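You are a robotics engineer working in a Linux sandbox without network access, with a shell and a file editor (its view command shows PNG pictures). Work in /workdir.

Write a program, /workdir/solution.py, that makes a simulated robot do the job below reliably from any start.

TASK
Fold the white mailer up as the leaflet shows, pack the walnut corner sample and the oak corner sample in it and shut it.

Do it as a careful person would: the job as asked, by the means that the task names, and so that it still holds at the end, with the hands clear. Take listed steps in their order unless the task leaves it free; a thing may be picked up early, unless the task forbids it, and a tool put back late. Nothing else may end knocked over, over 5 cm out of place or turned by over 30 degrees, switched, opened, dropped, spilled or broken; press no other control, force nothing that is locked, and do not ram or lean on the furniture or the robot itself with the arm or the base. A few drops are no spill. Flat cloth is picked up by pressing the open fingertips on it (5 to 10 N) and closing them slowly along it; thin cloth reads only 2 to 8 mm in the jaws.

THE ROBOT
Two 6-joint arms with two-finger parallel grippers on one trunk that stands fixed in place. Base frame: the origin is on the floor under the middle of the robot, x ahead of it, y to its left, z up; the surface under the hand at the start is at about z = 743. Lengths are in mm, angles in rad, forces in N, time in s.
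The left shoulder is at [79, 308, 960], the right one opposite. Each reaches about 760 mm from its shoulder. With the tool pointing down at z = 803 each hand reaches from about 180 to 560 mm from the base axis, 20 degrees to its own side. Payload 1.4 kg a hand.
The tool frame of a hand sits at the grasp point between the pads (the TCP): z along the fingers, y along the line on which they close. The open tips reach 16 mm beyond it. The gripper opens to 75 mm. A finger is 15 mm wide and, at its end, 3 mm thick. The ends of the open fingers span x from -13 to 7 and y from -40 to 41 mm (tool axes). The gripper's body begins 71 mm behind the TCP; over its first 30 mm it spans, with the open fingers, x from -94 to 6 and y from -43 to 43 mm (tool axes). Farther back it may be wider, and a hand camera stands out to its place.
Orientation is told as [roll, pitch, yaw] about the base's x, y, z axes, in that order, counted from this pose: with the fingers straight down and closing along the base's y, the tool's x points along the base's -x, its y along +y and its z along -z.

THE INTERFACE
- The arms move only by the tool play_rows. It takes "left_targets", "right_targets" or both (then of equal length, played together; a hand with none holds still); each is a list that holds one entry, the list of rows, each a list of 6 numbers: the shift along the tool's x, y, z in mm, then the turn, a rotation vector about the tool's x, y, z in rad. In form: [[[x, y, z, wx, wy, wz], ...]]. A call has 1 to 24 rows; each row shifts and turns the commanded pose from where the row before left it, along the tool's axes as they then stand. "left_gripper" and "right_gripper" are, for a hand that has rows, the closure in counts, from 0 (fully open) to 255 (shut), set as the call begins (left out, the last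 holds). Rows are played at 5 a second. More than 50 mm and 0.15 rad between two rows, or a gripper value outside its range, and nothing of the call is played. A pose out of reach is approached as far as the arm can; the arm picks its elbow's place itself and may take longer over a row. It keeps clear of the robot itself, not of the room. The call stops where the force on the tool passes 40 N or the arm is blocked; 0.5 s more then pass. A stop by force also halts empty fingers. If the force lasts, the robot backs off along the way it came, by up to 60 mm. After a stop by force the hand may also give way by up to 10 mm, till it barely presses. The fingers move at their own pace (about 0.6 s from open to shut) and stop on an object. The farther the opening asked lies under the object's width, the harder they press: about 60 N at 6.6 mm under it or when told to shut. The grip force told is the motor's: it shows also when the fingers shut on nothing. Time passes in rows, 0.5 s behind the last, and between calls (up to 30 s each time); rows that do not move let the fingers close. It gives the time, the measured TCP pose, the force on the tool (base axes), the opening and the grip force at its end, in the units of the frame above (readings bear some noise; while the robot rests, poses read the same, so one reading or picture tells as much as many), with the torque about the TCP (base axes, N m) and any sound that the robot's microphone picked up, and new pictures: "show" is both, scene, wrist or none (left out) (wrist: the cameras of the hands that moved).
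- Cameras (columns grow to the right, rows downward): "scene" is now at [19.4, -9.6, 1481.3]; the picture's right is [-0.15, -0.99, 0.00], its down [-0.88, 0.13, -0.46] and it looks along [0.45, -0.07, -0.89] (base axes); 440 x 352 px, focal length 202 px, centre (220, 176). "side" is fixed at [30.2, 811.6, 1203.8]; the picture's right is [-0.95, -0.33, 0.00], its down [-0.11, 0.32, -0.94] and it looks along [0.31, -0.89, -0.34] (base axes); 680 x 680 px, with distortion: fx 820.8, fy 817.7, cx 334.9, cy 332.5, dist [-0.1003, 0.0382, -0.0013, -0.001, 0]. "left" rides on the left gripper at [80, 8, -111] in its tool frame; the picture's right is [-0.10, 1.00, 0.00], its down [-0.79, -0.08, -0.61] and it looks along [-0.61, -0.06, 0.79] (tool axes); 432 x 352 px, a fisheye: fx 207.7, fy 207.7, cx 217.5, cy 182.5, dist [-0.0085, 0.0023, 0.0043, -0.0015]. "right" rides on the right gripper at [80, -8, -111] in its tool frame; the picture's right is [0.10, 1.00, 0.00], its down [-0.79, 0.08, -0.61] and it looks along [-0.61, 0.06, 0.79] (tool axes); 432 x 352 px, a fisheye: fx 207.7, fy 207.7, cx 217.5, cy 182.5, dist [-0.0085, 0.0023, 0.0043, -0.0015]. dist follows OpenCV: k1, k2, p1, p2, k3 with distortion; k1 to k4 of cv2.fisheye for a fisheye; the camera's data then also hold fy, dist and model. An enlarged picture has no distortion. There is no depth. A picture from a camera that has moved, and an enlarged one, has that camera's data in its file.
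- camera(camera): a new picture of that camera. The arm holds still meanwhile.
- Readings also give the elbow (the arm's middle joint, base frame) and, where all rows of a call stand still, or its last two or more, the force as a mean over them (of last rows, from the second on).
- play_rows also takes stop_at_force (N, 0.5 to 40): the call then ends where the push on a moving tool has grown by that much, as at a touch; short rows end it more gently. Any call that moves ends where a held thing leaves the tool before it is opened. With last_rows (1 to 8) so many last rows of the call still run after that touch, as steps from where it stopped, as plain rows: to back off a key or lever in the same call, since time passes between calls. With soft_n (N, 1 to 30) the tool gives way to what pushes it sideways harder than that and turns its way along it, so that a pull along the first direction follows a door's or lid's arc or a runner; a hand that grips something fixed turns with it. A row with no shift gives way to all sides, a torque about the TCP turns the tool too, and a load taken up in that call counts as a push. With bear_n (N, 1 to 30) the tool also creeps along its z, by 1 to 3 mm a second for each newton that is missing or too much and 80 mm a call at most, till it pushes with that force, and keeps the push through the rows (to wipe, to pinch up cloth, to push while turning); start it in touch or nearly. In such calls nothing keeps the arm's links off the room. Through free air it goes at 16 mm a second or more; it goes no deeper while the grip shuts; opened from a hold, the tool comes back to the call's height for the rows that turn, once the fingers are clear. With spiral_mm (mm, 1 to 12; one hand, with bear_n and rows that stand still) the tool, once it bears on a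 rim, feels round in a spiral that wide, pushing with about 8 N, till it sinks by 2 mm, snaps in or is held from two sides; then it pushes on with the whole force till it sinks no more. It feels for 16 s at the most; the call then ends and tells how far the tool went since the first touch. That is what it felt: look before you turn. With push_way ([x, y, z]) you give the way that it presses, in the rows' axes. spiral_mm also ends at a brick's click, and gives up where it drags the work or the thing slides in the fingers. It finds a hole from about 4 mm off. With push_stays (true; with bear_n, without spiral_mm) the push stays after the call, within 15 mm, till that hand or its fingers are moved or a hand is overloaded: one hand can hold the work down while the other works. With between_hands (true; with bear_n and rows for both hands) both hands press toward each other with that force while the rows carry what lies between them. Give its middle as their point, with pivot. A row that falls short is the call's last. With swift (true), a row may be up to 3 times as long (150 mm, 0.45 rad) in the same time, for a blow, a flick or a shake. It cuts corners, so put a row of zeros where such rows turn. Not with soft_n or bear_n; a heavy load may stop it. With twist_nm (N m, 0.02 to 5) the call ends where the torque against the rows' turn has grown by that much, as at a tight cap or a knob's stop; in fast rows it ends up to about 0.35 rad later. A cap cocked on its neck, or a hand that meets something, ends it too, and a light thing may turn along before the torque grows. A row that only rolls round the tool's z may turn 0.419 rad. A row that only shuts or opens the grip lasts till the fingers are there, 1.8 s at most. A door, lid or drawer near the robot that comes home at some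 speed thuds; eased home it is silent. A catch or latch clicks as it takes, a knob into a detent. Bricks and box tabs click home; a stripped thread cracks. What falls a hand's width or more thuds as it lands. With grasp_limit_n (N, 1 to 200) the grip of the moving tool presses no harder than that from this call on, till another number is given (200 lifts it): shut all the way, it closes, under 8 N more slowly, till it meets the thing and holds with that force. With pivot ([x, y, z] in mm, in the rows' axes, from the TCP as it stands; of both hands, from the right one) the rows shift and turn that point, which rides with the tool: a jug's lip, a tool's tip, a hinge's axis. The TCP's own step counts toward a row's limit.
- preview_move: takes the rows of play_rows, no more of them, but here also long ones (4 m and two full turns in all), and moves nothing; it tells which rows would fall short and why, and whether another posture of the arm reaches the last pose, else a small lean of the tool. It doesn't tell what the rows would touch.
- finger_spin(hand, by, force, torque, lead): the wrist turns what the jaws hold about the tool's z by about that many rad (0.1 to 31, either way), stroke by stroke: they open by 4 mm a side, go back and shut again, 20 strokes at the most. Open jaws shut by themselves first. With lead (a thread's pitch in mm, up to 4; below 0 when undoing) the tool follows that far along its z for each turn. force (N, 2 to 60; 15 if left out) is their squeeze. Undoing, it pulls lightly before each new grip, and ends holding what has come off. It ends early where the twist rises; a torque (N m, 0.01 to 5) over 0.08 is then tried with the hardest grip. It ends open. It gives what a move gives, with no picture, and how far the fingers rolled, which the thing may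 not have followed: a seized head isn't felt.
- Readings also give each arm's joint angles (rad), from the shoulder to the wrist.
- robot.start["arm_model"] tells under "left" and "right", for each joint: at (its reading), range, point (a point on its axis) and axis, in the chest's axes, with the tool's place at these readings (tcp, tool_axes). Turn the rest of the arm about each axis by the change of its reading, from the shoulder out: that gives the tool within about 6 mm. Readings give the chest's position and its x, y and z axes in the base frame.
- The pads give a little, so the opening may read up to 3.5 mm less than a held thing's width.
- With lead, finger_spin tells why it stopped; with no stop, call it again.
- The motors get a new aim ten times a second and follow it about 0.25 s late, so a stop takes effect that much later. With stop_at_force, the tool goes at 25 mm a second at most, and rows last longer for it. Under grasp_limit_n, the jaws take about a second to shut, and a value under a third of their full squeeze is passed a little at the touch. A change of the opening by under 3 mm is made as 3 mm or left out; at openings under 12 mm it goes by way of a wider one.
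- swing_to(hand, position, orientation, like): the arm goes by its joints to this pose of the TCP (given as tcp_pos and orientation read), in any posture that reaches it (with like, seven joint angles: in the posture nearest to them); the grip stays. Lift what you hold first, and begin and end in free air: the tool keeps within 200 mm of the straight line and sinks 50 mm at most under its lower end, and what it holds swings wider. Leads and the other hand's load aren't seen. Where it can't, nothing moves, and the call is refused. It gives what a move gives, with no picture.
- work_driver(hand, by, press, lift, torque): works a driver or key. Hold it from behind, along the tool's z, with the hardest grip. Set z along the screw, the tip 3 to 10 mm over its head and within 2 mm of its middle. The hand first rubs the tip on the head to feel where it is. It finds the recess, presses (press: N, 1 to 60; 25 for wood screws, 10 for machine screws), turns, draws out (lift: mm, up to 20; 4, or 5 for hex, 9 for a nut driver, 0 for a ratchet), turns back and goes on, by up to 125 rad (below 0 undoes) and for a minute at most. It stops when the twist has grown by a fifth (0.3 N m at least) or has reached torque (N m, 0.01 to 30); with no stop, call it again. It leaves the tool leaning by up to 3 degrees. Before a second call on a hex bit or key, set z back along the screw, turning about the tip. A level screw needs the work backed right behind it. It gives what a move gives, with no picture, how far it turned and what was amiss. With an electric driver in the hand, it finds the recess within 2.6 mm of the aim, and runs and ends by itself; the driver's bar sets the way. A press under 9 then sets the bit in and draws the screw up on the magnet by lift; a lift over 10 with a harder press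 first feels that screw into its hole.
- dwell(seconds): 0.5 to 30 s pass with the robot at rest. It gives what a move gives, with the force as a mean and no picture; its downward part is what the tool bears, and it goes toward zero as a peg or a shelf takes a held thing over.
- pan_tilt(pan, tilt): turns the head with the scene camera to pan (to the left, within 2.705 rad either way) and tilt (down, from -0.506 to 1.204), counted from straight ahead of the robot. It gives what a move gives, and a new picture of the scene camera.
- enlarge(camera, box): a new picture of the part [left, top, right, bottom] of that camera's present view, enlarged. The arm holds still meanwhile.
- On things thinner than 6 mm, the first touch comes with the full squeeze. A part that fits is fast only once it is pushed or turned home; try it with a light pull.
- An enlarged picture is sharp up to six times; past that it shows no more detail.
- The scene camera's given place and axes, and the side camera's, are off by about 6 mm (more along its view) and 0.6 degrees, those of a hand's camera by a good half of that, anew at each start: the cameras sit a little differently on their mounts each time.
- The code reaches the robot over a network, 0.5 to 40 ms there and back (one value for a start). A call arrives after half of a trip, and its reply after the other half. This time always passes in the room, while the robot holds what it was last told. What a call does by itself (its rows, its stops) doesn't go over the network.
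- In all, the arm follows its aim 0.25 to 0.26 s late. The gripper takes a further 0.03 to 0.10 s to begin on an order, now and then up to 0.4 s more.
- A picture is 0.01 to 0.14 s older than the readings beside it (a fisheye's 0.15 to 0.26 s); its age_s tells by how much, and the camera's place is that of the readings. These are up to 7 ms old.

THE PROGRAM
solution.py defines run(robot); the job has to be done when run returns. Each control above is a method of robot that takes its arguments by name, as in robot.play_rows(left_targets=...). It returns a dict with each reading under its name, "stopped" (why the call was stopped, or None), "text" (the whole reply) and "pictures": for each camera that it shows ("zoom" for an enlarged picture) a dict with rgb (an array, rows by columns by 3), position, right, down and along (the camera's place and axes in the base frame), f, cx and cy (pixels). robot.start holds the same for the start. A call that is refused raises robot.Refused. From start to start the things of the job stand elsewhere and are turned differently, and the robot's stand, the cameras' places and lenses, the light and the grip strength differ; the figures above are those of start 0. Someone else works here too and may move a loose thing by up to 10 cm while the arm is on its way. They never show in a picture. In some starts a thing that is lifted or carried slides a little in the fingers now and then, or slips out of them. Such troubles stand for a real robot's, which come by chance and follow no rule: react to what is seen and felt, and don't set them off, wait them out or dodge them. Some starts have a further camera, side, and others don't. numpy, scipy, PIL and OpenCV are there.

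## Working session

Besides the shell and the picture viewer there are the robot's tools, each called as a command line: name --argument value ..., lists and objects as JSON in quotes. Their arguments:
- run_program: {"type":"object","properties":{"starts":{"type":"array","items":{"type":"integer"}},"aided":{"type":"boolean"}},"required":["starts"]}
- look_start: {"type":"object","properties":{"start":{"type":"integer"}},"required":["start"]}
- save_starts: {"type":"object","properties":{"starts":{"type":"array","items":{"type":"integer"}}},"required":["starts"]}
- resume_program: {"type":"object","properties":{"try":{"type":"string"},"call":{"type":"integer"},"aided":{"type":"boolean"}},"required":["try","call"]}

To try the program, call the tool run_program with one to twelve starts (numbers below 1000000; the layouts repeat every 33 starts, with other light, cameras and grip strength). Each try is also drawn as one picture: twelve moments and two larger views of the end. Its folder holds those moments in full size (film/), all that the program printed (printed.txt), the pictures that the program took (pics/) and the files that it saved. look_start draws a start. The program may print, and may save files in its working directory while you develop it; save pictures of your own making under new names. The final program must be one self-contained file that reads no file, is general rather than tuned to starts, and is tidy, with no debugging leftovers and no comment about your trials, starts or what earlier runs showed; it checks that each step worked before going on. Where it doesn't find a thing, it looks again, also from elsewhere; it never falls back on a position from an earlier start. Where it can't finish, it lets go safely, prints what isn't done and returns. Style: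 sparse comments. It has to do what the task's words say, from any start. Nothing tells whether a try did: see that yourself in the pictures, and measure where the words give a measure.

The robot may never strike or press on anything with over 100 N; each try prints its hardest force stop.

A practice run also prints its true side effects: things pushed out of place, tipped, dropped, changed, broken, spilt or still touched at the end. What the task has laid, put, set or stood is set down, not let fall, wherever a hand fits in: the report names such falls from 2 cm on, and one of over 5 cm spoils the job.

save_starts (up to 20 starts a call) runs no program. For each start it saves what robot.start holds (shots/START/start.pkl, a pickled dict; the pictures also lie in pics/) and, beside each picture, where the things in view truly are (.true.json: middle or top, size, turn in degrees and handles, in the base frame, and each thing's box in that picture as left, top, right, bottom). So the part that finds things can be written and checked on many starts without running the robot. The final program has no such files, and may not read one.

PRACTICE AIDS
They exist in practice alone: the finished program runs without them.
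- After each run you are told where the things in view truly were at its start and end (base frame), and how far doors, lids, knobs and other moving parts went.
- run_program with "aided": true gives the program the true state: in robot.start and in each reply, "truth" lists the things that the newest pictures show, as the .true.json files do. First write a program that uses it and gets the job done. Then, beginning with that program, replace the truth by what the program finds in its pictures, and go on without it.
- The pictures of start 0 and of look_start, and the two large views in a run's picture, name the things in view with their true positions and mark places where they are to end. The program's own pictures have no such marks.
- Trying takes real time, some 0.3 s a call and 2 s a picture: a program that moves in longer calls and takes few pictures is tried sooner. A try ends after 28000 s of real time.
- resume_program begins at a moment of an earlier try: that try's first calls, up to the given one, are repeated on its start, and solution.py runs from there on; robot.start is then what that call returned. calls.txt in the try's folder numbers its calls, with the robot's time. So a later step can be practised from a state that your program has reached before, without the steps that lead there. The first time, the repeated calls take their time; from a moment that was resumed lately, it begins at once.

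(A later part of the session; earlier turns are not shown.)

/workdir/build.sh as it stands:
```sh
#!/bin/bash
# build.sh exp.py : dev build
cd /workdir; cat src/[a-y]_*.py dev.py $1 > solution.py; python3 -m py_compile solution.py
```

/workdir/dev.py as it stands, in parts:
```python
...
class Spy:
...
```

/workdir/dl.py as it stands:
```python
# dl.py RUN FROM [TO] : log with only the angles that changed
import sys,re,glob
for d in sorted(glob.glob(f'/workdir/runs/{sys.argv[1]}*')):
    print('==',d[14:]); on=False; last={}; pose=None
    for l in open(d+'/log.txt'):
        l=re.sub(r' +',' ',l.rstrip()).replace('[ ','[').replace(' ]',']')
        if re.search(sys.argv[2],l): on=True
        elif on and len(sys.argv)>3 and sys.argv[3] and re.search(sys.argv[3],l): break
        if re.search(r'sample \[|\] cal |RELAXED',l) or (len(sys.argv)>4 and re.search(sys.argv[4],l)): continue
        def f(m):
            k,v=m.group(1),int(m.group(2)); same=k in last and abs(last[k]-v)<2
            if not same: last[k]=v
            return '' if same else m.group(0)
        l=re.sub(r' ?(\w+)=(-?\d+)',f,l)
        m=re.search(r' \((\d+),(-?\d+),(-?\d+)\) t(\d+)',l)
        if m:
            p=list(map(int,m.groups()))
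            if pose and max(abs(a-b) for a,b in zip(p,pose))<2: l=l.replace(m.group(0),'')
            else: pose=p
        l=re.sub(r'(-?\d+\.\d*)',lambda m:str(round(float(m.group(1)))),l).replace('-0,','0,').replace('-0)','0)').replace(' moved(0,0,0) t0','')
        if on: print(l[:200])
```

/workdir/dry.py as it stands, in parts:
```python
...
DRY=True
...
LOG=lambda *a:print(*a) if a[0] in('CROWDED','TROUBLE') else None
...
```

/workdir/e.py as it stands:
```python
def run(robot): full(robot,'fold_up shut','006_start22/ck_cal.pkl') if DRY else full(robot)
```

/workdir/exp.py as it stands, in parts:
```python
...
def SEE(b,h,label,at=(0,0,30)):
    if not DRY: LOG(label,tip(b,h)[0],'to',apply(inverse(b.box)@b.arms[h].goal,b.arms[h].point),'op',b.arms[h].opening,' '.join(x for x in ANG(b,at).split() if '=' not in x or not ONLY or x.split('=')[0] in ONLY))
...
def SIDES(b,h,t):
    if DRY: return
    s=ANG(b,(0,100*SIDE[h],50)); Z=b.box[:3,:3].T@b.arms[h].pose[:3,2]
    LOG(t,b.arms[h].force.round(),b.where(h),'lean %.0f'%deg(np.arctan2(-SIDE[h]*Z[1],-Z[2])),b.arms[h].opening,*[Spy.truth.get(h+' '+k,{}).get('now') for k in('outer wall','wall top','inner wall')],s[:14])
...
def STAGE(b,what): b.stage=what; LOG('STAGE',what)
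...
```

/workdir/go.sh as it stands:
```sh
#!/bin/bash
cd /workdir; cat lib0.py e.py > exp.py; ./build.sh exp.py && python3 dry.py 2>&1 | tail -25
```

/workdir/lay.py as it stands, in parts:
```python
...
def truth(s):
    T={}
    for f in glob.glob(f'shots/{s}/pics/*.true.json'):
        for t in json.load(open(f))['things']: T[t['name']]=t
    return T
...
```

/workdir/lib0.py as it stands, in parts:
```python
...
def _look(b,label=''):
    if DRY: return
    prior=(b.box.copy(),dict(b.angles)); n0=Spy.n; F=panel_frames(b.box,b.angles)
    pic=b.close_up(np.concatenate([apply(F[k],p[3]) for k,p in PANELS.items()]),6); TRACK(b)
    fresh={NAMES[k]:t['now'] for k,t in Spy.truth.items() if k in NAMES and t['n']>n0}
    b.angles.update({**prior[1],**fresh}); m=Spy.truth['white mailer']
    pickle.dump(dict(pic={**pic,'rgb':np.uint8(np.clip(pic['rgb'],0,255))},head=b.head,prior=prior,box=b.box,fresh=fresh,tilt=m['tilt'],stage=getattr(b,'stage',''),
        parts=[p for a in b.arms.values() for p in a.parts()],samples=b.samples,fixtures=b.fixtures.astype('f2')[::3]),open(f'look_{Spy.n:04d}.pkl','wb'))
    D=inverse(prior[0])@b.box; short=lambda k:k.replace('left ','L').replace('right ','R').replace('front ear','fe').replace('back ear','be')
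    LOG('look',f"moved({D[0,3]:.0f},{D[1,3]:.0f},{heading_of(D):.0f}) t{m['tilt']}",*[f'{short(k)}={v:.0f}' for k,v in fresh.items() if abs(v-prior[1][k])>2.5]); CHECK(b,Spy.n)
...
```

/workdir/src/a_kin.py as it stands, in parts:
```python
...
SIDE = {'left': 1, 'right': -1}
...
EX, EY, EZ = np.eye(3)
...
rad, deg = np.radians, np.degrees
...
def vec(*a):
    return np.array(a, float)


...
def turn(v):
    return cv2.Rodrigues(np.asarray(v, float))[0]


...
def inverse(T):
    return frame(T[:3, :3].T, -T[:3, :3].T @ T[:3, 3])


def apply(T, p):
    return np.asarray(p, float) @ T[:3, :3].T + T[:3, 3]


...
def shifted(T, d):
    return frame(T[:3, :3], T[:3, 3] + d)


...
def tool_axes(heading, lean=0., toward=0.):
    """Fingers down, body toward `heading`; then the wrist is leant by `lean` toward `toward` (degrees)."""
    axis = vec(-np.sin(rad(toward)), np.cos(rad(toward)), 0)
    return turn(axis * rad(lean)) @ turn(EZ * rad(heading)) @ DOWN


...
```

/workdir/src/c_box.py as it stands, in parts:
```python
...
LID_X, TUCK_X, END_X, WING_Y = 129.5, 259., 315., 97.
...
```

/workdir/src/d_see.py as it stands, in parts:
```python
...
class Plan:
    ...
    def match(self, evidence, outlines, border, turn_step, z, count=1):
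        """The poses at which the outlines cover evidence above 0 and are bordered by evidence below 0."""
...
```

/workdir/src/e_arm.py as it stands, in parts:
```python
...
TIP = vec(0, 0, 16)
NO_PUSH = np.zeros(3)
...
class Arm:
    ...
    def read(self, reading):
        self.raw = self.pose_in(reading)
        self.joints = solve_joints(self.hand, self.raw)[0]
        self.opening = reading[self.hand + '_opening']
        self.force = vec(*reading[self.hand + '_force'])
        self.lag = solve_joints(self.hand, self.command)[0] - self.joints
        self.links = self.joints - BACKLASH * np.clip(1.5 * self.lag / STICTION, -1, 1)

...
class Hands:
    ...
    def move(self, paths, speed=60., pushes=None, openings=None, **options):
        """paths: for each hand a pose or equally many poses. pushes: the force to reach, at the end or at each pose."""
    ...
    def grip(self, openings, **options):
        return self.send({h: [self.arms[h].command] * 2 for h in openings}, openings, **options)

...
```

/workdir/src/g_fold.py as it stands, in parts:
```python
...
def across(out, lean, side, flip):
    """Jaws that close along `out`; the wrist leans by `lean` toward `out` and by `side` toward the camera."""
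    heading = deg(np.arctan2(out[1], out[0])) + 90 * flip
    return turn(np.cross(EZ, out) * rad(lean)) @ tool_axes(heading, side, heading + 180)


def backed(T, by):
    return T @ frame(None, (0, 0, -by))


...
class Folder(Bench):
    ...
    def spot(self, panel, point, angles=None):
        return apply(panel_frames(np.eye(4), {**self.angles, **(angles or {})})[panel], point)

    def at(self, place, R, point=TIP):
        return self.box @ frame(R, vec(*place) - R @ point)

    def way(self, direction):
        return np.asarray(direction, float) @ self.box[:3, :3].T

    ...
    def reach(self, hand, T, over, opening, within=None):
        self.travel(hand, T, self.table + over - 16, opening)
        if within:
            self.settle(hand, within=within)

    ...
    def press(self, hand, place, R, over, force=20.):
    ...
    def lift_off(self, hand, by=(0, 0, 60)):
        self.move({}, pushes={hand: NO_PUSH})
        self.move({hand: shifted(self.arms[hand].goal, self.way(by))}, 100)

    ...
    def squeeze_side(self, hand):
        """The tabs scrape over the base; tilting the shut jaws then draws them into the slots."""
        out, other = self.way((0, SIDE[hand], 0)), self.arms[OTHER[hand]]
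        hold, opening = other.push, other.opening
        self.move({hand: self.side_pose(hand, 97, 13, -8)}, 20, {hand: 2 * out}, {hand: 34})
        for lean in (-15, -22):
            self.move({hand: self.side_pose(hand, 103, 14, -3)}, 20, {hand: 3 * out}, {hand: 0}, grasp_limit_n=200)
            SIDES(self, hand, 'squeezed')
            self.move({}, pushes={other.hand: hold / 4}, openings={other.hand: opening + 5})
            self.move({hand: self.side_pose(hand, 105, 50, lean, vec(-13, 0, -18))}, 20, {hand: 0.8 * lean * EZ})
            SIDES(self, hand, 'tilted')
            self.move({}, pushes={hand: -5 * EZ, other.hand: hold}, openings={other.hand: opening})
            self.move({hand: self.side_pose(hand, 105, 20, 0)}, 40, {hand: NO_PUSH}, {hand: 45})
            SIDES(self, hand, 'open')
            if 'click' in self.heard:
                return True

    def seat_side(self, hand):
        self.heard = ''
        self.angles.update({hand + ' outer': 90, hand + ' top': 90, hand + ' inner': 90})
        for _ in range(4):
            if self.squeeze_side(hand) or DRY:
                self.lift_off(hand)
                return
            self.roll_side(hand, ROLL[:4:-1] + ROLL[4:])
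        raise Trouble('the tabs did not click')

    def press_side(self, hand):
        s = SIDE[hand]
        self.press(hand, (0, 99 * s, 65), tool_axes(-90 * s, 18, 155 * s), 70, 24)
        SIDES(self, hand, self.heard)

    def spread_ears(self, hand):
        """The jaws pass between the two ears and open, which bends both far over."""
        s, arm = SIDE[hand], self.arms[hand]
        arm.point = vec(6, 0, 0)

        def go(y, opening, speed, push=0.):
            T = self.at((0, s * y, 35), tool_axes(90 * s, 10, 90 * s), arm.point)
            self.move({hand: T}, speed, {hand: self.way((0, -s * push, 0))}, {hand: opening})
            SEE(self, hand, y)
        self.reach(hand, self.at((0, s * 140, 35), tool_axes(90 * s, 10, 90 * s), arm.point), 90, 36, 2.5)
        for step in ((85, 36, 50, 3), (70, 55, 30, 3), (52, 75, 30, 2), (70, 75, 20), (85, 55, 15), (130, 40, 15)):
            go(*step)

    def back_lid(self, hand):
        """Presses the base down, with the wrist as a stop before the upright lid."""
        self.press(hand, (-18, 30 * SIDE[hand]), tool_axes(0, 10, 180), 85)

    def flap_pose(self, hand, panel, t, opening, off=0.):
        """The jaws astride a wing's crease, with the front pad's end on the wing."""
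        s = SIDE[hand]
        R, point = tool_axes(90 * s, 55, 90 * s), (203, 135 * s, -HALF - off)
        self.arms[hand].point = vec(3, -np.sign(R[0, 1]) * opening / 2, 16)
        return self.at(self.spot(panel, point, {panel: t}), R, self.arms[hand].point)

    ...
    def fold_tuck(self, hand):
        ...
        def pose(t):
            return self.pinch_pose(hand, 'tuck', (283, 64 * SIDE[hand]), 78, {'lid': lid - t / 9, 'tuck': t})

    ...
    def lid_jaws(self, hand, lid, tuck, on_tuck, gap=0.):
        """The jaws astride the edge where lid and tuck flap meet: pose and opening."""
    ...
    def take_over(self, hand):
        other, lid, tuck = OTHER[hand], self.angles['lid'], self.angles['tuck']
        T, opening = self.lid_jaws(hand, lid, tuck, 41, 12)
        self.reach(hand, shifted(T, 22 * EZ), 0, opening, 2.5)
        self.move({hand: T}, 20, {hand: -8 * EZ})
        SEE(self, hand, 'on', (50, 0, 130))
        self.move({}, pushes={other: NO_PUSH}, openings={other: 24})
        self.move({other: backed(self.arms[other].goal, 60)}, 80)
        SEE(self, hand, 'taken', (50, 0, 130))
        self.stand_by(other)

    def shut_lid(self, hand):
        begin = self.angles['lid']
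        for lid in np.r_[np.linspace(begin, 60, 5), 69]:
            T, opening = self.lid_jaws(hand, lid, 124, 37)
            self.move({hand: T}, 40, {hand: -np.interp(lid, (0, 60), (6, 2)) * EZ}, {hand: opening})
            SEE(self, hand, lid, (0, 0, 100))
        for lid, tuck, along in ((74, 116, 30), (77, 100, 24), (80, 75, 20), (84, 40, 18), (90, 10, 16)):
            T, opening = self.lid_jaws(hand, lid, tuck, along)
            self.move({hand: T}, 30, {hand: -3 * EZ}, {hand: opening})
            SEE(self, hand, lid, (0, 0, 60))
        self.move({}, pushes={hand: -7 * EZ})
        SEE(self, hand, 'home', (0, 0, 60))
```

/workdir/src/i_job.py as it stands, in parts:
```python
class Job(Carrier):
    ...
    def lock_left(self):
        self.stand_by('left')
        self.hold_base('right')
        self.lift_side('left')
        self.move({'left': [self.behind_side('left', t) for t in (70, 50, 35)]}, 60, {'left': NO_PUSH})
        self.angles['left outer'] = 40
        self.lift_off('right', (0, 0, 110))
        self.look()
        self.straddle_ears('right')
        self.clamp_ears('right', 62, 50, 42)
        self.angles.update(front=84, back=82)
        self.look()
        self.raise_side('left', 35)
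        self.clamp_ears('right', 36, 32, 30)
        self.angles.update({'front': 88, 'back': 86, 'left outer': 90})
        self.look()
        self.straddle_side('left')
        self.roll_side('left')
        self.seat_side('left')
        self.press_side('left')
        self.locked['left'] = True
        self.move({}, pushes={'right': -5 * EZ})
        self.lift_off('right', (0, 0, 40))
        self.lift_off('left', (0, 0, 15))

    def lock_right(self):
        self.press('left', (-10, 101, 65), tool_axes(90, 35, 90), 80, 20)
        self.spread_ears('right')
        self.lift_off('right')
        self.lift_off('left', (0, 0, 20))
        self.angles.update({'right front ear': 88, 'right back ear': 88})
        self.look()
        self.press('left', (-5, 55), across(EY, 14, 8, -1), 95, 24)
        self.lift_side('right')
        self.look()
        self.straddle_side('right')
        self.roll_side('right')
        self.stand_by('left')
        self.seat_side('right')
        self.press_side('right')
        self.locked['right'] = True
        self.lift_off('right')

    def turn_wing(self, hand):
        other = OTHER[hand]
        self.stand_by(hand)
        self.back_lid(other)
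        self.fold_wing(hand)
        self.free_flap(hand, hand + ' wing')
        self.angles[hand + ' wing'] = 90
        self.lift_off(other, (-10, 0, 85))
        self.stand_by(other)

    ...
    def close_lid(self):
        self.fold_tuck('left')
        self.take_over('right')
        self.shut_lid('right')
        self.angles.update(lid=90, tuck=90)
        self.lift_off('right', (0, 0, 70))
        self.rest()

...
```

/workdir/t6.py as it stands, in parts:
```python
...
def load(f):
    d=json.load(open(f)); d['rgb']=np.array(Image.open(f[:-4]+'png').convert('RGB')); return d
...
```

```bash
cd /workdir && cat > st.py <<'EOF'
# st.py RUN : stages with counts, troubles
import sys,re,glob
for d in sorted(glob.glob(f'/workdir/runs/{sys.argv[1]}*')):
    out=[]
    for l in open(d+'/log.txt'):
        m=re.match(r'\[(\d+)\] (STAGE|TROUBLE|GAVE UP|DONE|CRASH|STOPPED|TEXT|CROWDED|REFUSED)(.*)',l)
        if not m: continue
        n,k,t=m.groups(); t=t.strip()
        if k=='STAGE':
            t=''.join(w[:4].title() for w in t.split() if w not in('the','in','within','reach','wall'))
            if out and out[-1].split(':')[-1].rstrip('+')==t: out[-1]+='+'
            else: out.append(f'{n}:{t}')
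        elif 'left the tool' in t: continue
        elif 'click' in t: out.append('click')
        else: out.append(f'<{n} {k} {t[:110]}>')
    print(d[14:],*out)
EOF
python3 st.py 108; grep -hE "squeezed|tilted|heard: click, click .*lean|\] open" runs/108_*/log.txt | sed -E 's/ +/ /g' | cut -c1-120
```

```text
108_start2 55:PutSampAsid 81:SlidMail 152:LoosRighSide 171:LoosLeftSide 190:LoosLeftWing 206:LoosFron+ 238:RaisFron 267:RaisBack 307:FlatLeftWing 326:TurnLeftEars 346:TurnRighEars 375:LockLeftSide click 468:LockRighSide <480 TEXT the right forearm leant on something, up to 8 N> <482 TEXT the right forearm leant on something, up to 6 N> <484 TEXT the right forearm leant on something, up to 7 N> <486 TEXT the right forearm leant on something, up to 7 N> <497 CROWDED left 548.67 ['lock_right', 'press', 'reach']> <498 TEXT the left forearm leant on something, up to 7 N> <499 TEXT the left forearm leant on something, up to 6 N> click 574:FoldRighWing <576 TEXT the left forearm leant on something, up to 8 N> <577 STOPPED stopped in row 3 (left hand): the arm was blocked (forearm on somethin [1.8, -1.0, -0.1] [-0.4, -0.2, 0.2]> <577 TEXT the left forearm leant on something, up to 12 N> <577 TROUBLE a move was cut short ['<lambda>:1877', 'turn_wing:1854', 'back_lid:1346', 'press:1077', 'reach:1065', 'travel:> 585:FoldRighWing <587 TEXT the left forearm leant on something, up to 5 N> <588 TEXT the left forearm leant on something, up to 10 N> <602 TEXT the left forearm leant on something, up to 5 N> <604 TEXT the left forearm leant on something, up to 5 N> 620:FoldLeftWing <637 TEXT the right forearm leant on something, up to 5 N> 660:PackSamp+ 718:ShutLid <768 GAVE UP could not shut the lid>
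108_start6 55:SlidMail+ 150:LoosRighSide 168:LoosLeftSide 187:LoosLeftWing 205:LoosFron 221:RaisFron 248:RaisBack 291:FlatLeftWing <301 TEXT left hand out of reach, approached as far as the arm can: row 1 (row 1: the arm can't take that pose from this> 310:TurnLeftEars 331:TurnRighEars 362:LockLeftSide click 465:LockRighSide <479 TEXT the right forearm leant on something, up to 6 N> <481 TEXT the right forearm leant on something, up to 6 N> <483 TEXT the right forearm leant on something, up to 9 N> <485 TEXT the right forearm leant on something, up to 10 N> <496 CROWDED left 603.38 ['lock_right', 'press', 'reach']> <498 TEXT the left forearm leant on something, up to 7 N> click 559:FoldRighWing <561 STOPPED stopped in row 12 (left hand): the arm was blocked (forearm on somethi [-1.7, 0.2, -0.7] [0.6, 0.0, -0.4]> <561 TEXT the left forearm leant on something, up to 17 N> <561 TROUBLE a move was cut short ['<lambda>:1877', 'turn_wing:1854', 'back_lid:1346', 'press:1077', 'reach:1065', 'travel:> 569:FoldRighWing <571 TEXT the left forearm leant on something, up to 6 N> <572 TEXT the left forearm leant on something, up to 13 N> 605:FoldLeftWing <613 TEXT left hand out of reach, approached as far as the arm can: row 15 (row 15: joint 4 at its end (1 is at the shou> <613 TROUBLE a move was cut short ['<lambda>:1877', 'turn_wing:1855', 'fold_wing:1376', 'reach:1065', 'travel:806', 'move:7> 622:FoldLeftWing 661:PackSamp <683 TEXT right hand out of reach, approached as far as the arm can: row 1 (row 1: the arm can't take that pose from thi> <683 TROUBLE a move was cut short ['pack:1591', 'set_down:1507', 'grip:764', '_spy_send:2065', 'send:711']> 693:PackSamp+ 747:ShutLid <798 DONE >
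108_start7 55:PutSampAsid+ 111:SlidMail+ 207:LoosRighSide 224:LoosLeftSide 240:LoosLeftWing 256:LoosFron 274:RaisFron 302:RaisBack 344:FlatLeftWing 365:TurnLeftEars 385:TurnRighEars 413:LockLeftSide click 507:LockRighSide <518 TEXT the right forearm leant on something, up to 5 N> <520 TEXT the right forearm leant on something, up to 5 N> <522 TEXT the right forearm leant on something, up to 11 N> <524 TEXT the right forearm leant on something, up to 11 N> <535 CROWDED left 388.46 ['lock_right', 'press', 'reach']> click 608:FoldRighWing <610 STOPPED stopped in row 13 (left hand): the arm was blocked (forearm on somethi [1.9, -1.1, 1.3] [-0.9, 0.6, 0.2]> <610 TEXT the left forearm leant on something, up to 13 N> <610 TROUBLE a move was cut short ['<lambda>:1877', 'turn_wing:1854', 'back_lid:1346', 'press:1077', 'reach:1065', 'travel:> 618:FoldRighWing <638 TEXT the left forearm leant on something, up to 6 N> 654:FoldLeftWing 695:PackSamp+ 750:ShutLid <800 GAVE UP could not shut the lid>
108_start8 55:PutSampAsid++ 115:SlidMail 183:LoosRighSide 198:LoosLeftSide 215:LoosLeftWing 232:LoosFron 248:RaisFron 275:RaisBack 315:FlatLeftWing 337:TurnLeftEars 357:TurnRighEars 386:LockLeftSide click 490:LockRighSide <503 TEXT the right forearm leant on something, up to 4 N> <505 TEXT the right forearm leant on something, up to 7 N> <507 TEXT the right forearm leant on something, up to 15 N> <509 TEXT the right forearm leant on something, up to 10 N> <520 CROWDED left 612.12 ['lock_right', 'press', 'reach']> <522 TEXT the left forearm leant on something, up to 9 N> click 592:FoldRighWing <593 CROWDED left 249.0 ['back_lid', 'press', 'reach']> <607 TEXT the left forearm leant on something, up to 7 N> <609 TEXT the left forearm leant on something, up to 7 N> 625:FoldLeftWing <626 CROWDED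 right 203.07 ['back_lid', 'press', 'reach']> <643 TEXT the right forearm leant on something, up to 6 N> <645 TEXT the right forearm leant on something, up to 11 N> <647 TEXT the right forearm leant on something, up to 6 N> 668:PackSamp+ 727:ShutLid <775 DONE >
[166] tilted 61.9
[185] tilted 56.9
[201] tilted 54.9
[216] tilted 34.3
[233] tilted 61.1
[448] squeezed [ 6. -7. -2.] [-18.7 102.2 15.5] lean -2 8.6 90.3 68.3 111.7 (427,4,2) t0 b
[451] tilted [-10. 13. 14.] [-20.5 102.9 13. ] lean -9 13.3 90.4 79.8 100.6 (427,3,2) t1 b
[454] open [ 5. -6. -2.] [-19.2 105.4 21.4] lean -0 45.5 89.6 80.3 98.9 (428,3,2) t0 b
[461] heard: click, click [ 1. -0. 25.] [-7.8 99.5 55.9] lean 8 0.0 89.6 82.7 96.6 (428,3,2) t0 b
[545] squeezed [ 6. 5. -2.] [ -17.7 -108.7 17. ] lean -3 8.6 90.3 69.8 110.2 (433,1,2) t1 b
[548] tilted [ -7. -11. 13.] [-12. -88.6 11.5] lean -6 9.9 90.4 74.3 105.9 (440,23,2) t0 
[551] open [ 5. 5. -2.] [ -20. -104.2 22.4] lean 1 45.0 89.7 77.7 101.5 (439,18,3) t0 
[553] squeezed [-9. -5. 7.] [ -16.7 -103.3 22.3] lean -2 8.8 90.4 80.1 100.2 (441,8,3) t0 b
[556] tilted [ -6. -11. 24.] [ -17.5 -105.8 20.2] lean -15 17.2 90.4 94.0 86.5 (442,8,3) t0 b
[559] open [ 6. 4. -2.] [ -17.7 -103.3 22.8] lean 1 45.2 89.6 92.8 86.6 (440,7,3) t0 b
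[570] heard: click, click [-0. 1. 25.] [ -6.9 -103.6 55.9] lean 7 0.0 89.6 92.8 86.6 (440,7,3) t0 b
[163] tilted 57.4
[182] tilted 56.7
[200] tilted 57.2
[216] tilted 62.6
[437] squeezed [ 5. -7. -1.] [-18.9 100.3 15. ] lean -2 8.6 90.3 66.0 113.9 (409,52,5) t0 
[440] tilted [-10. 14. 15.] [-19.1 102.4 14.9] lean -9 13.1 90.5 78.2 102.1 (409,52,5) t0 
[443] open [ 4. -4. -1.] [-19.2 106.2 20. ] lean -0 45.4 89.7 79.0 100.2 (409,51,5) t0 
[445] squeezed [-7. 4. 6.] [-17.7 101.2 20.4] lean -2 8.6 90.4 80.9 99.5 (409,52,5) t0 
[448] tilted [-7. 13. 23.] [-19.2 104.3 19.5] lean -15 17.6 90.4 91.2 89.2 (409,52,4) t0 
[451] open [ 6. -3. -1.] [-20.4 106.4 21. ] lean -0 45.0 89.6 90.4 89.0 (409,52,5) t0 
[458] heard: click, click [-0. 0. 25.] [ -5.2 101.6 59.3] lean 8 0.0 89.6 90.4 89.0 (409,52,5) t0 
[542] squeezed [ 4. 7. -0.] [ -16.3 -106. 18. ] lean -4 8.8 90.4 70.1 110.0 (416,53,4) t1 
[545] tilted [ -6. -11. 12.] [-12.4 -84.6 12.9] lean -6 9.7 90.4 73.4 106.8 (425,75,3) t0 
[548] open [ 6. 6. -1.] [ -22.3 -104.8 21.1] lean -1 44.6 89.6 80.4 98.8 (421,65,4) t0 
[555] heard: click, click [ 1. -0. 27.] [-11.3 -98.9 52. ] lean 8 0.0 89.8 80.8 98.4 (421,65,4) t0 
[219] tilted 56.0
[235] tilted 60.2
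[251] tilted 55.0
[269] tilted 58.9
[486] squeezed [ 3. -7. -2.] [-18.2 101.8 15.3] lean -2 8.6 90.3 66.8 113.1 (373,2,5) t0 b
[489] tilted [-11. 15. 16.] [-21. 101.4 14.9] lean -10 13.8 90.5 80.1 100.3 (372,0,6) t1 b
[492] open [ 3. -6. -2.] [-18.9 108.7 19.3] lean -1 44.8 89.6 80.6 98.6 (373,-1,6) t0 
[500] heard: click, click [-1. 0. 24.] [ -5.4 105.6 58.7] lean 6 0.0 89.7 83.3 96.0 (373,-1,6) t0 
[582] squeezed [ 4. 5. -1.] [ -17.3 -105.6 15.7] lean -3 8.6 90.3 69.6 110.4 (378,2,6) t1 b
[585] tilted [ -4. -11. 13.] [-12.2 -87.3 12.1] lean -5 9.6 90.4 73.6 106.6 (383,23,6) t0 
[588] open [ 6. 5. -3.] [ -18.1 -103.7 20.2] lean 1 44.8 89.7 78.1 101.1 (381,13,7) t0 
[590] squeezed [-5. -6. 7.] [ -17.6 -105.2 19.9] lean -2 9.0 90.4 80.9 99.6 (384,4,7) t0 b
[593] tilted [ -5. -15. 24.] [-11.5 -88.2 17.8] lean -11 14.1 90.5 94.1 86.4 (392,24,6) t0 
[596] open [ 5. 4. -2.] [ -20.6 -106.8 20.6] lean 0 45.1 89.6 91.7 87.6 (387,10,7) t0 
[604] heard: click, click [ 0. 0. 27.] [ -8.5 -102.5 57.2] lean 7 0.0 89.6 91.7 87.6 (387,10,7) t0 
[193] tilted 62.0
[210] tilted 62.0
[227] tilted 51.2
[243] tilted 61.8
[461] squeezed [ 5. -7. -1.] [-16.1 99.9 15.6] lean -2 8.5 90.3 67.7 112.3 (400,-2,2) t0 
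[464] tilted [-9. 15. 14.] [-16.8 100.7 15.6] lean -9 12.5 90.4 78.3 102.1 (400,-3,2) t0 
[467] open [ 5. -4. -2.] [-20.7 102.4 19.3] lean 1 45.0 89.7 79.1 100.1 (401,-3,2) t0 
[469] squeezed [-6. 4. 5.] [-20.7 99.3 18.9] lean -1 8.5 90.4 80.4 100.0 (401,-3,2) t0 
[472] tilted [-6. 14. 23.] [-21.4 102.3 17.2] lean -15 17.5 90.5 90.0 90.5 (401,-3,2) t0 
[475] open [ 4. -4. -3.] [-20.8 105.3 20.2] lean -0 44.5 89.6 88.9 90.4 (401,-3,2) t0 
[483] heard: click, click [-2. 1. 24.] [ -7.7 103.2 57. ] lean 7 0.0 89.6 88.9 90.4 (401,-3,2) t0 
[567] squeezed [3. 3. 0.] [ -15.9 -109.9 15.6] lean -4 8.8 90.4 69.7 110.4 (409,-5,2) t1 
[570] tilted [ -6. -10. 14.] [-10.2 -86.8 10.3] lean -6 9.8 90.4 72.8 107.4 (418,19,1) t0 
[573] open [ 6. 4. -2.] [ -17.8 -106.1 20.1] lean -0 44.8 89.7 78.5 100.7 (413,8,2) t0 b
[575] squeezed [-6. -5. 7.] [ -17.1 -105.4 19.3] lean -2 8.8 90.4 81.4 99.0 (413,0,2) t0 b
[578] tilted [ -5. -12. 24.] [ -14.5 -102. 16.9] lean -14 16.8 90.4 94.1 86.4 (417,6,2) t0 b
[581] open [ 5. 4. -2.] [ -19.4 -106.6 19.1] lean -1 45.0 89.6 92.7 86.7 (416,4,2) t0 b
[588] heard: click, click [ 2. -0. 26.] [ -5.1 -101.3 55.6] lean 7 0.0 89.6 92.7 86.7 (416,4,2) t0 b
```

View /workdir/runs/108_start8/film.png

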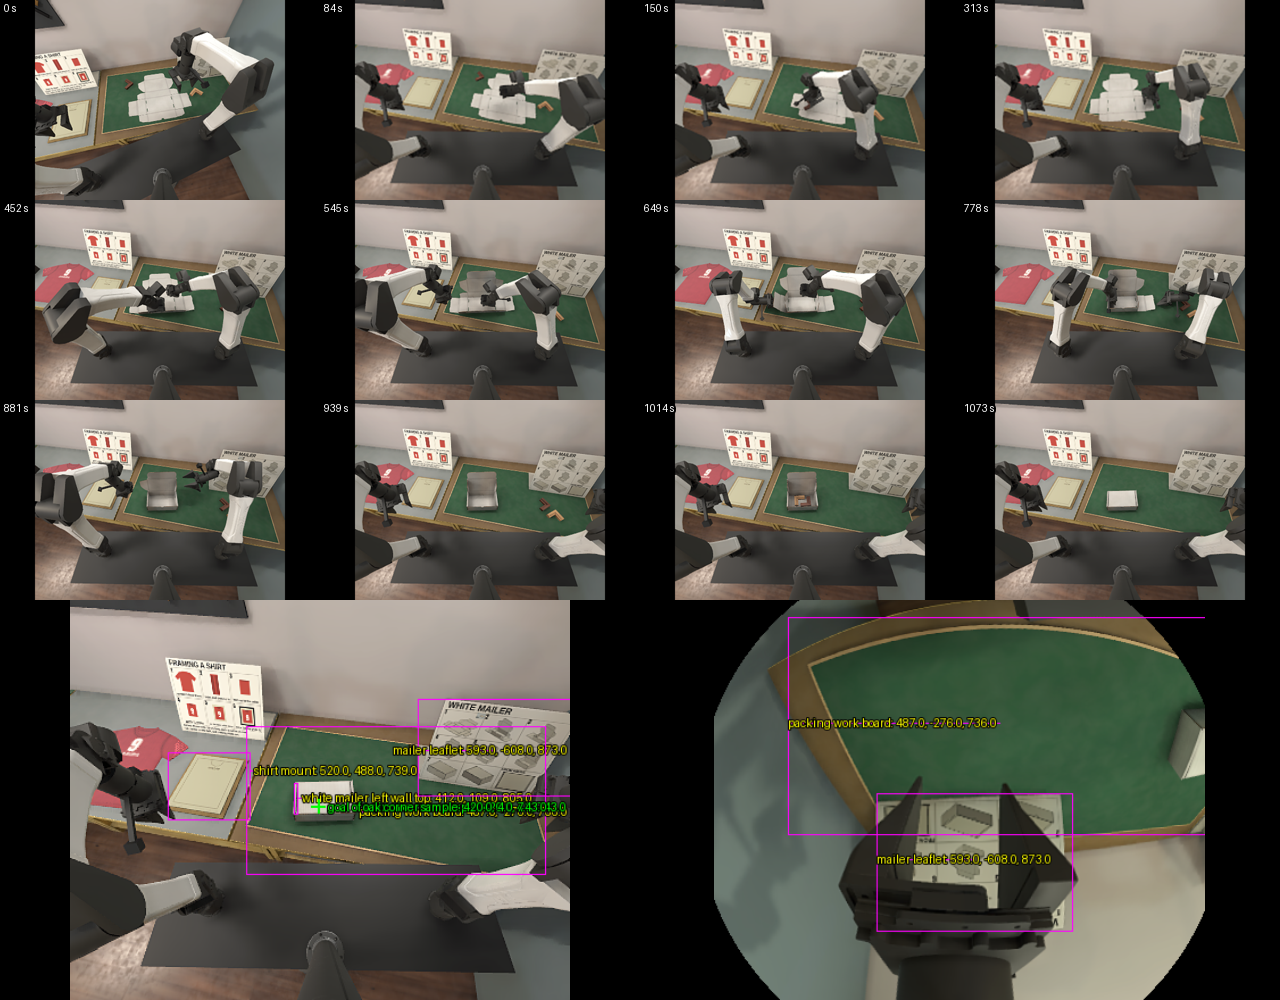

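```bash
cd /workdir && ls runs/108_start8/ck_* | sed 's/.*ck_//;s/.pkl//' | sort -n | tr '\n' ' '; echo; python3 - <<'EOF'
import pickle,glob
for s in (2,6,7,8):
    f=sorted(glob.glob(f'/workdir/runs/108_start{s}/ck_*.pkl'),key=lambda p:int(p.split('_')[-1][:-4]))[-2]; print(f,pickle.load(open(f,'rb'))[1]['angles']['back'])
EOF
python3 dry.py 108_start8/ck_490 "PAT='(palm|neck|cam|arm)/';LIM=14;b.lock_right();b.angles.update(back=89,front=89);b.turn_wing(R);b.turn_wing(L)"; grep -h "forearm leant" runs/108_start8/log.txt | head -2; grep -n "def obstacles" -A22 src/f_cell.py
```

```text
183 198 215 232 248 256 275 284 304 315 324 337 340 357 369 386 401 409 426 436 490 520 535 540 592 625 661 665 697 724 775 
/workdir/runs/108_start2/ck_715.pkl 83.9
/workdir/runs/108_start6/ck_744.pkl 84.6
/workdir/runs/108_start7/ck_747.pkl 84.3
/workdir/runs/108_start8/ck_724.pkl 89.1
CROWDED left 628.6803411694807 ['lock_right', 'press', 'reach']
CROWDED left 199.61372019553187 ['back_lid', 'press', 'reach']
CROWDED right 270.58920977031573 ['back_lid', 'press', 'reach']
lock_right>spread_ears>go right arm/Rwing:-18 arm/lid:-17 arm/tuck:-14
lock_right>lift_off right arm/Rwing:14
lock_right>press>travel left palm/lid:-1 palm/tuck:-1 palm/Lwing:-1 arm/tuck:-27 arm/lid:-19 arm/Lwing:-2
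lock_right>press left palm/lid:1 arm/lid:-27 arm/tuck:-27 palm/Lwing:1 arm/Lwing:-9 palm/Louter:11 palm/Ltop:11 palm/Linner:12
lock_right>lift_side>raise_side right palm/Rinner:-1
lock_right>roll_side right palm/Rinner:-1 neck/Rinner:1
lock_right>stand_by left palm/lid:1 arm/lid:-27 arm/tuck:-27 palm/Louter:11 palm/Ltop:11 palm/Linner:12 palm/Lwing:1 arm/Lwing:-9
lock_right>stand_by>travel left palm/lid:-1 arm/lid:-14 arm/tuck:-27 palm/Lwing:-1 arm/Lwing:2 palm/tuck:-1
turn_wing>back_lid>press>travel left palm/lid:8 arm/tuck:-5 arm/lid:-2
turn_wing>back_lid>press left palm/lid:8 arm/lid:-5 arm/tuck:-5
turn_wing>fold_wing>squeeze_flap right palm/Rwing:-1
turn_wing>free_flap right palm/Rwing:-1
turn_wing>lift_off left palm/lid:8 arm/lid:-5 arm/tuck:-5
turn_wing>back_lid>press>travel right palm/lid:8 arm/tuck:-7 arm/lid:-3
turn_wing>back_lid>press right palm/lid:8 arm/lid:-7 arm/tuck:-8
turn_wing>fold_wing>squeeze_flap left palm/Lwing:-1
turn_wing>free_flap left palm/Lwing:-1
turn_wing>lift_off right palm/lid:8 arm/lid:-7 arm/tuck:-8
dry ok
[503] TEXT the right forearm leant on something, up to 4 N
[505] TEXT the right forearm leant on something, up to 7 N
76:    def obstacles(self):
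77-        things = [self.fixtures] + [apply(pose, SAMPLE_TOP) for pose in self.samples]
78-        if self.box is not None:
79-            frames = panel_frames(self.box, self.angles)
80-            things += [apply(frames[name], FACES[name]) for name in PANELS]
81-        return np.concatenate(things)
82-
83-    def turn_head(self, pan):
84-        self.take(self.robot.pan_tilt(pan=pan, tilt=1.05))
85-        self.robot.dwell(seconds=0.5)
86-
87-    def find_blank(self):
88-        """Finds the flat blank with the head camera; this also levels that camera and gives the board's height."""
89-        for pan in (0., 0.3, -0.3):
90-            self.turn_head(pan)
91-            pose, share = match_blank(self.overview(), self.head, self.table)
92-            if share < 0.5:
93-                continue
94-            view, good = fit_rim([self.close_up(apply(pose, RIM))], inverse(self.head) @ pose, (16, 10, 5, 3))
95-            if good < 120:
96-                continue
97-            pose = self.head @ view
98-            parts = (RIM[:, 0] > 125, (RIM[:, 0] < 125) & (RIM[:, 1] > 0), (RIM[:, 0] < 125) & (RIM[:, 1] < 0))
```

```bash
cd /workdir && python3 - <<'EOF'
p='src/g_fold.py'; s=open(p).read()
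s=s.replace("""            SIDES(self, hand, 'open')
            if 'click' in self.heard:
                return True
""","""            SIDES(self, hand, 'open')
""")
s=s.replace("""            if self.squeeze_side(hand) or DRY:
                self.lift_off(hand)""","""            self.squeeze_side(hand)
            if 'click' in self.heard or DRY:
                self.angles.update(front=89, back=89)
                self.lift_off(hand)""")
a=s.index('    def press_side'); b=s.index('    def flap_pose')
s=s[:a]+'''    def spread_ears(self, hand):
        """The jaws pass between the two ears and open, which bends both far over."""
        s, arm = SIDE[hand], self.arms[hand]
        arm.point, R = vec(6, 0, 0), turn(-EY * rad(9)) @ tool_axes(90 * s, 10, 90 * s)

        def go(y, opening, speed, push=0.):
            self.move({hand: self.at((1, s * y, 35), R, arm.point)}, speed, {hand: self.way((0, -s * push, 0))}, {hand: opening})
            SEE(self, hand, y)
        self.reach(hand, self.at((1, s * 140, 35), R, arm.point), 90, 36, 2.5)
        for step in ((85, 36, 50, 3), (70, 55, 30, 3), (52, 75, 30, 2), (70, 75, 20), (85, 55, 15), (130, 40, 15)):
            go(*step)

    def back_lid(self, hand):
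        """Presses the base down, with the wrist as a stop before the upright lid."""
        self.press(hand, (-18, 30 * SIDE[hand]), tool_axes(0, 19, 180), 85, 8)
        self.lean_on_base(hand, 10, 20)

    def lean_on_base(self, hand, lean, force):
        T = self.at(apply(inverse(self.box) @ self.arms[hand].goal, TIP), tool_axes(0, lean, 180))
        self.move({hand: T}, 40, {hand: -force * EZ})

'''+s[b:]
open(p,'w').write(s)
p='src/i_job.py'; s=open(p).read()
s=s.replace("        self.press_side('left')\n","").replace("        self.press_side('right')\n","")
s=s.replace("""        self.locked['right'] = True
        self.lift_off('right')
""","""        self.locked['right'] = True
""")
s=s.replace("        self.lift_off('left', (0, 0, 15))\n","")
s=s.replace("        self.lift_off(other, (-10, 0, 85))","        self.lean_on_base(other, 19, 4)\n        self.lift_off(other, (0, 0, 85))")
s=s.replace("self.press('left', (-5, 55), across(EY, 14, 8, -1), 95, 24)","self.press('left', (0, 50), tool_axes(90, 24, 125), 95, 24)")
open(p,'w').write(s)
EOF
./go.sh; python3 dry.py 108_start8/ck_490 "PAT='(fing|palm|neck|cam|arm)/';LIM=12;b.angles.update(back=89,front=89);b.lock_right();b.turn_wing(R);b.turn_wing(L)"; grep -n "def tool_axes" -A8 src/a_kin.py
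```

```text
CMD slab 21 left ['run:2090', 'full:2075', 'fold_up:1870', 'until:1685', 'lock_left:1824', 'roll_side:1296']
TIGHT ['until:1685', 'lock_right:1837', 'press:1078'] left relax [-3.  8.  7.] gap 79 [ 0. 50.  1.]
dry ok
TIGHT ['<module>:1', 'lock_right:1837', 'press:1078'] left relax [-2.  4.  4.] gap 72 [ 0. 50.  1.]
lock_right>spread_ears>go right fing/Rfrontear:-1 fing/Rbackear:-1 arm/Rwing:4 fing/front:3 arm/lid:3 fing/lid:8 arm/tuck:5 fing/Rwing:6
lock_right>press>travel left fing/Lfrontear:-1 fing/Louter:-1 fing/Ltop:-1 fing/Linner:-1 fing/Lbackear:-1 palm/Lfrontear:12 palm/Louter:7 palm/Ltop:7 palm/Linner:9
lock_right>press left palm/front:8 fing/Lfrontear:-1 palm/Lfrontear:-1 fing/Lbackear:-1 fing/Louter:-1 palm/Louter:1 fing/Ltop:-1 palm/Ltop:-1 fing/Linner:-1 palm/Linner:2
lock_right>lift_side>raise_side right fing/Rinner:-1 palm/Rinner:-1
lock_right>roll_side right fing/Rinner:-1 fing/Rtop:2 fing/Router:6 palm/Rinner:-1 neck/Rinner:1 fing/Rfrontear:10
lock_right>stand_by left palm/front:8 fing/Lfrontear:-1 palm/Lfrontear:-1 fing/Lbackear:-1 fing/Louter:-1 palm/Louter:1 fing/Ltop:0 palm/Ltop:-1 fing/Linner:-1 palm/Linner:2
lock_right>stand_by>travel left fing/Lfrontear:-1 fing/Lbackear:-1 fing/Louter:-1 fing/Ltop:-1 fing/Linner:-1
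lock_right>seat_side>squeeze_side right fing/Rfrontear:-1 fing/Router:-1 fing/Rtop:-1 fing/Rinner:-1
turn_wing>back_lid>lean_on_base left arm/lid:-5 arm/tuck:-5 palm/lid:8
turn_wing>fold_wing>squeeze_flap right fing/Rwing:-1 palm/Rwing:-1 fing/lid:0
turn_wing>free_flap right fing/lid:3 fing/Rwing:3 palm/Rwing:-1
turn_wing>lean_on_base left arm/lid:6 arm/tuck:5
turn_wing>back_lid>lean_on_base right arm/lid:-7 arm/tuck:-8 palm/lid:8
turn_wing>fold_wing>squeeze_flap left fing/Lwing:-1 palm/Lwing:-1 fing/lid:0
turn_wing>free_flap left fing/lid:3 fing/Lwing:3 palm/Lwing:-1
turn_wing>lean_on_base right arm/lid:3 arm/tuck:3
dry ok
110:def tool_axes(heading, lean=0., toward=0.):
111-    """Fingers down, body toward `heading`; then the wrist is leant by `lean` toward `toward` (degrees)."""
112-    axis = vec(-np.sin(rad(toward)), np.cos(rad(toward)), 0)
113-    return turn(axis * rad(lean)) @ turn(EZ * rad(heading)) @ DOWN
114-
115-
116-def blend(A, B, t, point):
117-    R = A[:3, :3] @ turn(t * turn_vector(A[:3, :3].T @ B[:3, :3]))
118-    return frame(R, (1 - t) * apply(A, point) + t * apply(B, point) - R @ point)
```

```bash
cd /workdir && sed -i "s/self.press('left', (0, 50), tool_axes(90, 24, 125), 95, 24)/self.press('left', (0, 52), tool_axes(-90, 24, 120), 95, 24)/" src/i_job.py && ./go.sh; python3 dry.py 108_start8/ck_490 "PAT='(fing|palm|neck|cam|arm)/';LIM=12;b.angles.update(back=89,front=89);b.lock_right()" | grep " left "; python3 dl.py 108_start8 "shut the lid" | sed -E 's/(L|R)(be|fe|inner|outer|top)=[0-9]+//g' 
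```

```text
CMD slab 21 left ['run:2090', 'full:2075', 'fold_up:1870', 'until:1685', 'lock_left:1824', 'roll_side:1296']
dry ok
lock_right>press>travel left palm/tuck:12
lock_right>press left palm/front:9
lock_right>stand_by left palm/front:9
== 108_start8
[727] STAGE shut the lid
[736] twist [69 64 191] to [73 64 193] op 2 (416,5,2) t9 lid=2 tuck=90
[741] on [78 -20 187] to [82 -20 187] op 55 tuck=92
[744] taken [76 -22 182] to [82 -20 187] op 55 (416,4,2) t6 Lwing=79 tuck=97
[747] -12 [66 -23 168] to [77 -20 172] op 34 (415,4,2) t2 tuck=128
[749] 6 [31 -24 158] to [43 -20 169] op 34 (415,4,2) t0 back=91 lid=10 tuck=130
[751] 24 [11 -23 150] to [12 -20 155] op 34 lid=21
[753] 42 [-1 -23 143] to [-12 -20 131] op 34 Lwing=82 lid=27 tuck=132
[755] 60 [-34 -22 96] to [-28 -20 102] op 37 Lwing=88 lid=61 tuck=121
[757] 69 [-40 -22 76] to [-32 -20 87] op 37 lid=73 tuck=119
[759] 74 [-42 -22 78] to [-37 -20 81] op 37 tuck=116
[761] 77 [-46 -22 73] to [-42 -20 79] op 42 lid=77 tuck=100
[763] 80 [-43 -23 73] to [-47 -20 76] op 48
[765] 84 [-42 -21 74] to [-51 -20 73] op 52
[767] 90 [-44 -21 65] to [-52 -20 65] op 52 lid=85 tuck=94
[769] home [-48 -22 58] to [-52 -20 65] op 52 lid=91 tuck=89
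[775] look moved(-1,0,0) t0
[775] DONE
```

```bash
cd /workdir && python3 - <<'EOF'
p='src/g_fold.py'; s=open(p).read()
s=s.replace("(283, 64 * SIDE[hand]), 78","(284, 74 * SIDE[hand]), 78")
s=s.replace("""        self.move({}, pushes={other: NO_PUSH}, openings={other: 24})
        self.move({other: backed(self.arms[other].goal, 60)}, 80)
""","""        self.move({}, pushes={other: 2 * EZ})
        self.grip({other: 13})
        self.move({other: [backed(self.arms[other].goal, by) for by in (25, 60)]}, 60, {other: [2 * EZ, NO_PUSH]})
""")
a=s.index('    def shut_lid')
s=s[:a]+'''    def lid_lag(self, hand):
        """By how many degrees about the lid's crease the hand trails its aim."""
        arm, hinge = self.arms[hand], self.spot('back', (LID_X, 0, 0))
        aim, now = (apply(inverse(self.box) @ T, arm.point) - hinge for T in (arm.goal, arm.pose))
        return deg(np.arctan2(-aim[0], aim[2]) - np.arctan2(-now[0], now[2]))

    def swing_lid(self, hand, *lids, extra=0.):
        for lid in lids:
            T, opening = self.lid_jaws(hand, lid, 123, 37)
            self.move({hand: T}, 40, {hand: -(np.interp(lid, (0, 60), (6, 2)) + extra) * EZ}, {hand: opening})
            SEE(self, hand, f'{lid:.0f} lag {self.lid_lag(hand):.0f}', (0, 0, 100))

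    def shut_lid(self, hand):
        """The jaws keep the tuck flap bent till its edge is behind the front wall, and then let it out."""
        self.swing_lid(hand, *np.linspace(self.angles['lid'], 60, 5), 70)
        for extra in (2, 4, 6):
            if self.lid_lag(hand) > 2:
                self.swing_lid(hand, 70, extra=extra)
        if self.lid_lag(hand) > 15:
            self.swing_lid(hand, 40, 15, -10, -25)
            self.angles.update(lid=5, tuck=65)
        else:
            for lid, tuck, along in ((74, 116, 30), (77, 100, 24), (80, 75, 20), (84, 40, 18), (90, 10, 16)):
                T, opening = self.lid_jaws(hand, lid, tuck, along)
                self.move({hand: T}, 30, {hand: -4 * EZ}, {hand: opening})
                SEE(self, hand, lid, (0, 0, 60))
            self.move({}, pushes={hand: -9 * EZ})
            SEE(self, hand, 'home', (0, 0, 60))
            self.angles.update(lid=90, tuck=90)
        self.move({hand: shifted(self.arms[hand].goal, 25 * EZ)}, 30, {hand: NO_PUSH}, {hand: 75})
        self.lift_off(hand, (0, 0, 45))


'''
open(p,'w').write(s)
p='src/i_job.py'; s=open(p).read()
s=s.replace("""        self.angles.update(lid=90, tuck=90)
        self.lift_off('right', (0, 0, 70))
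""","")
open(p,'w').write(s)
s=open('lib0.py').read()
s=s.replace("b.angles.update({**prior[1],**fresh}); m=","b.angles.update({**prior[1],**fresh}); LOG('tilt',Spy.truth['white mailer']['tilt']) if Spy.truth['white mailer']['tilt']>2 else 0; m=")
open('lib0.py','w').write(s)
EOF
./go.sh
```

```text
CMD slab 21 left ['run:2108', 'full:2093', 'fold_up:1890', 'until:1705', 'lock_left:1844', 'roll_side:1296']
dry ok
```

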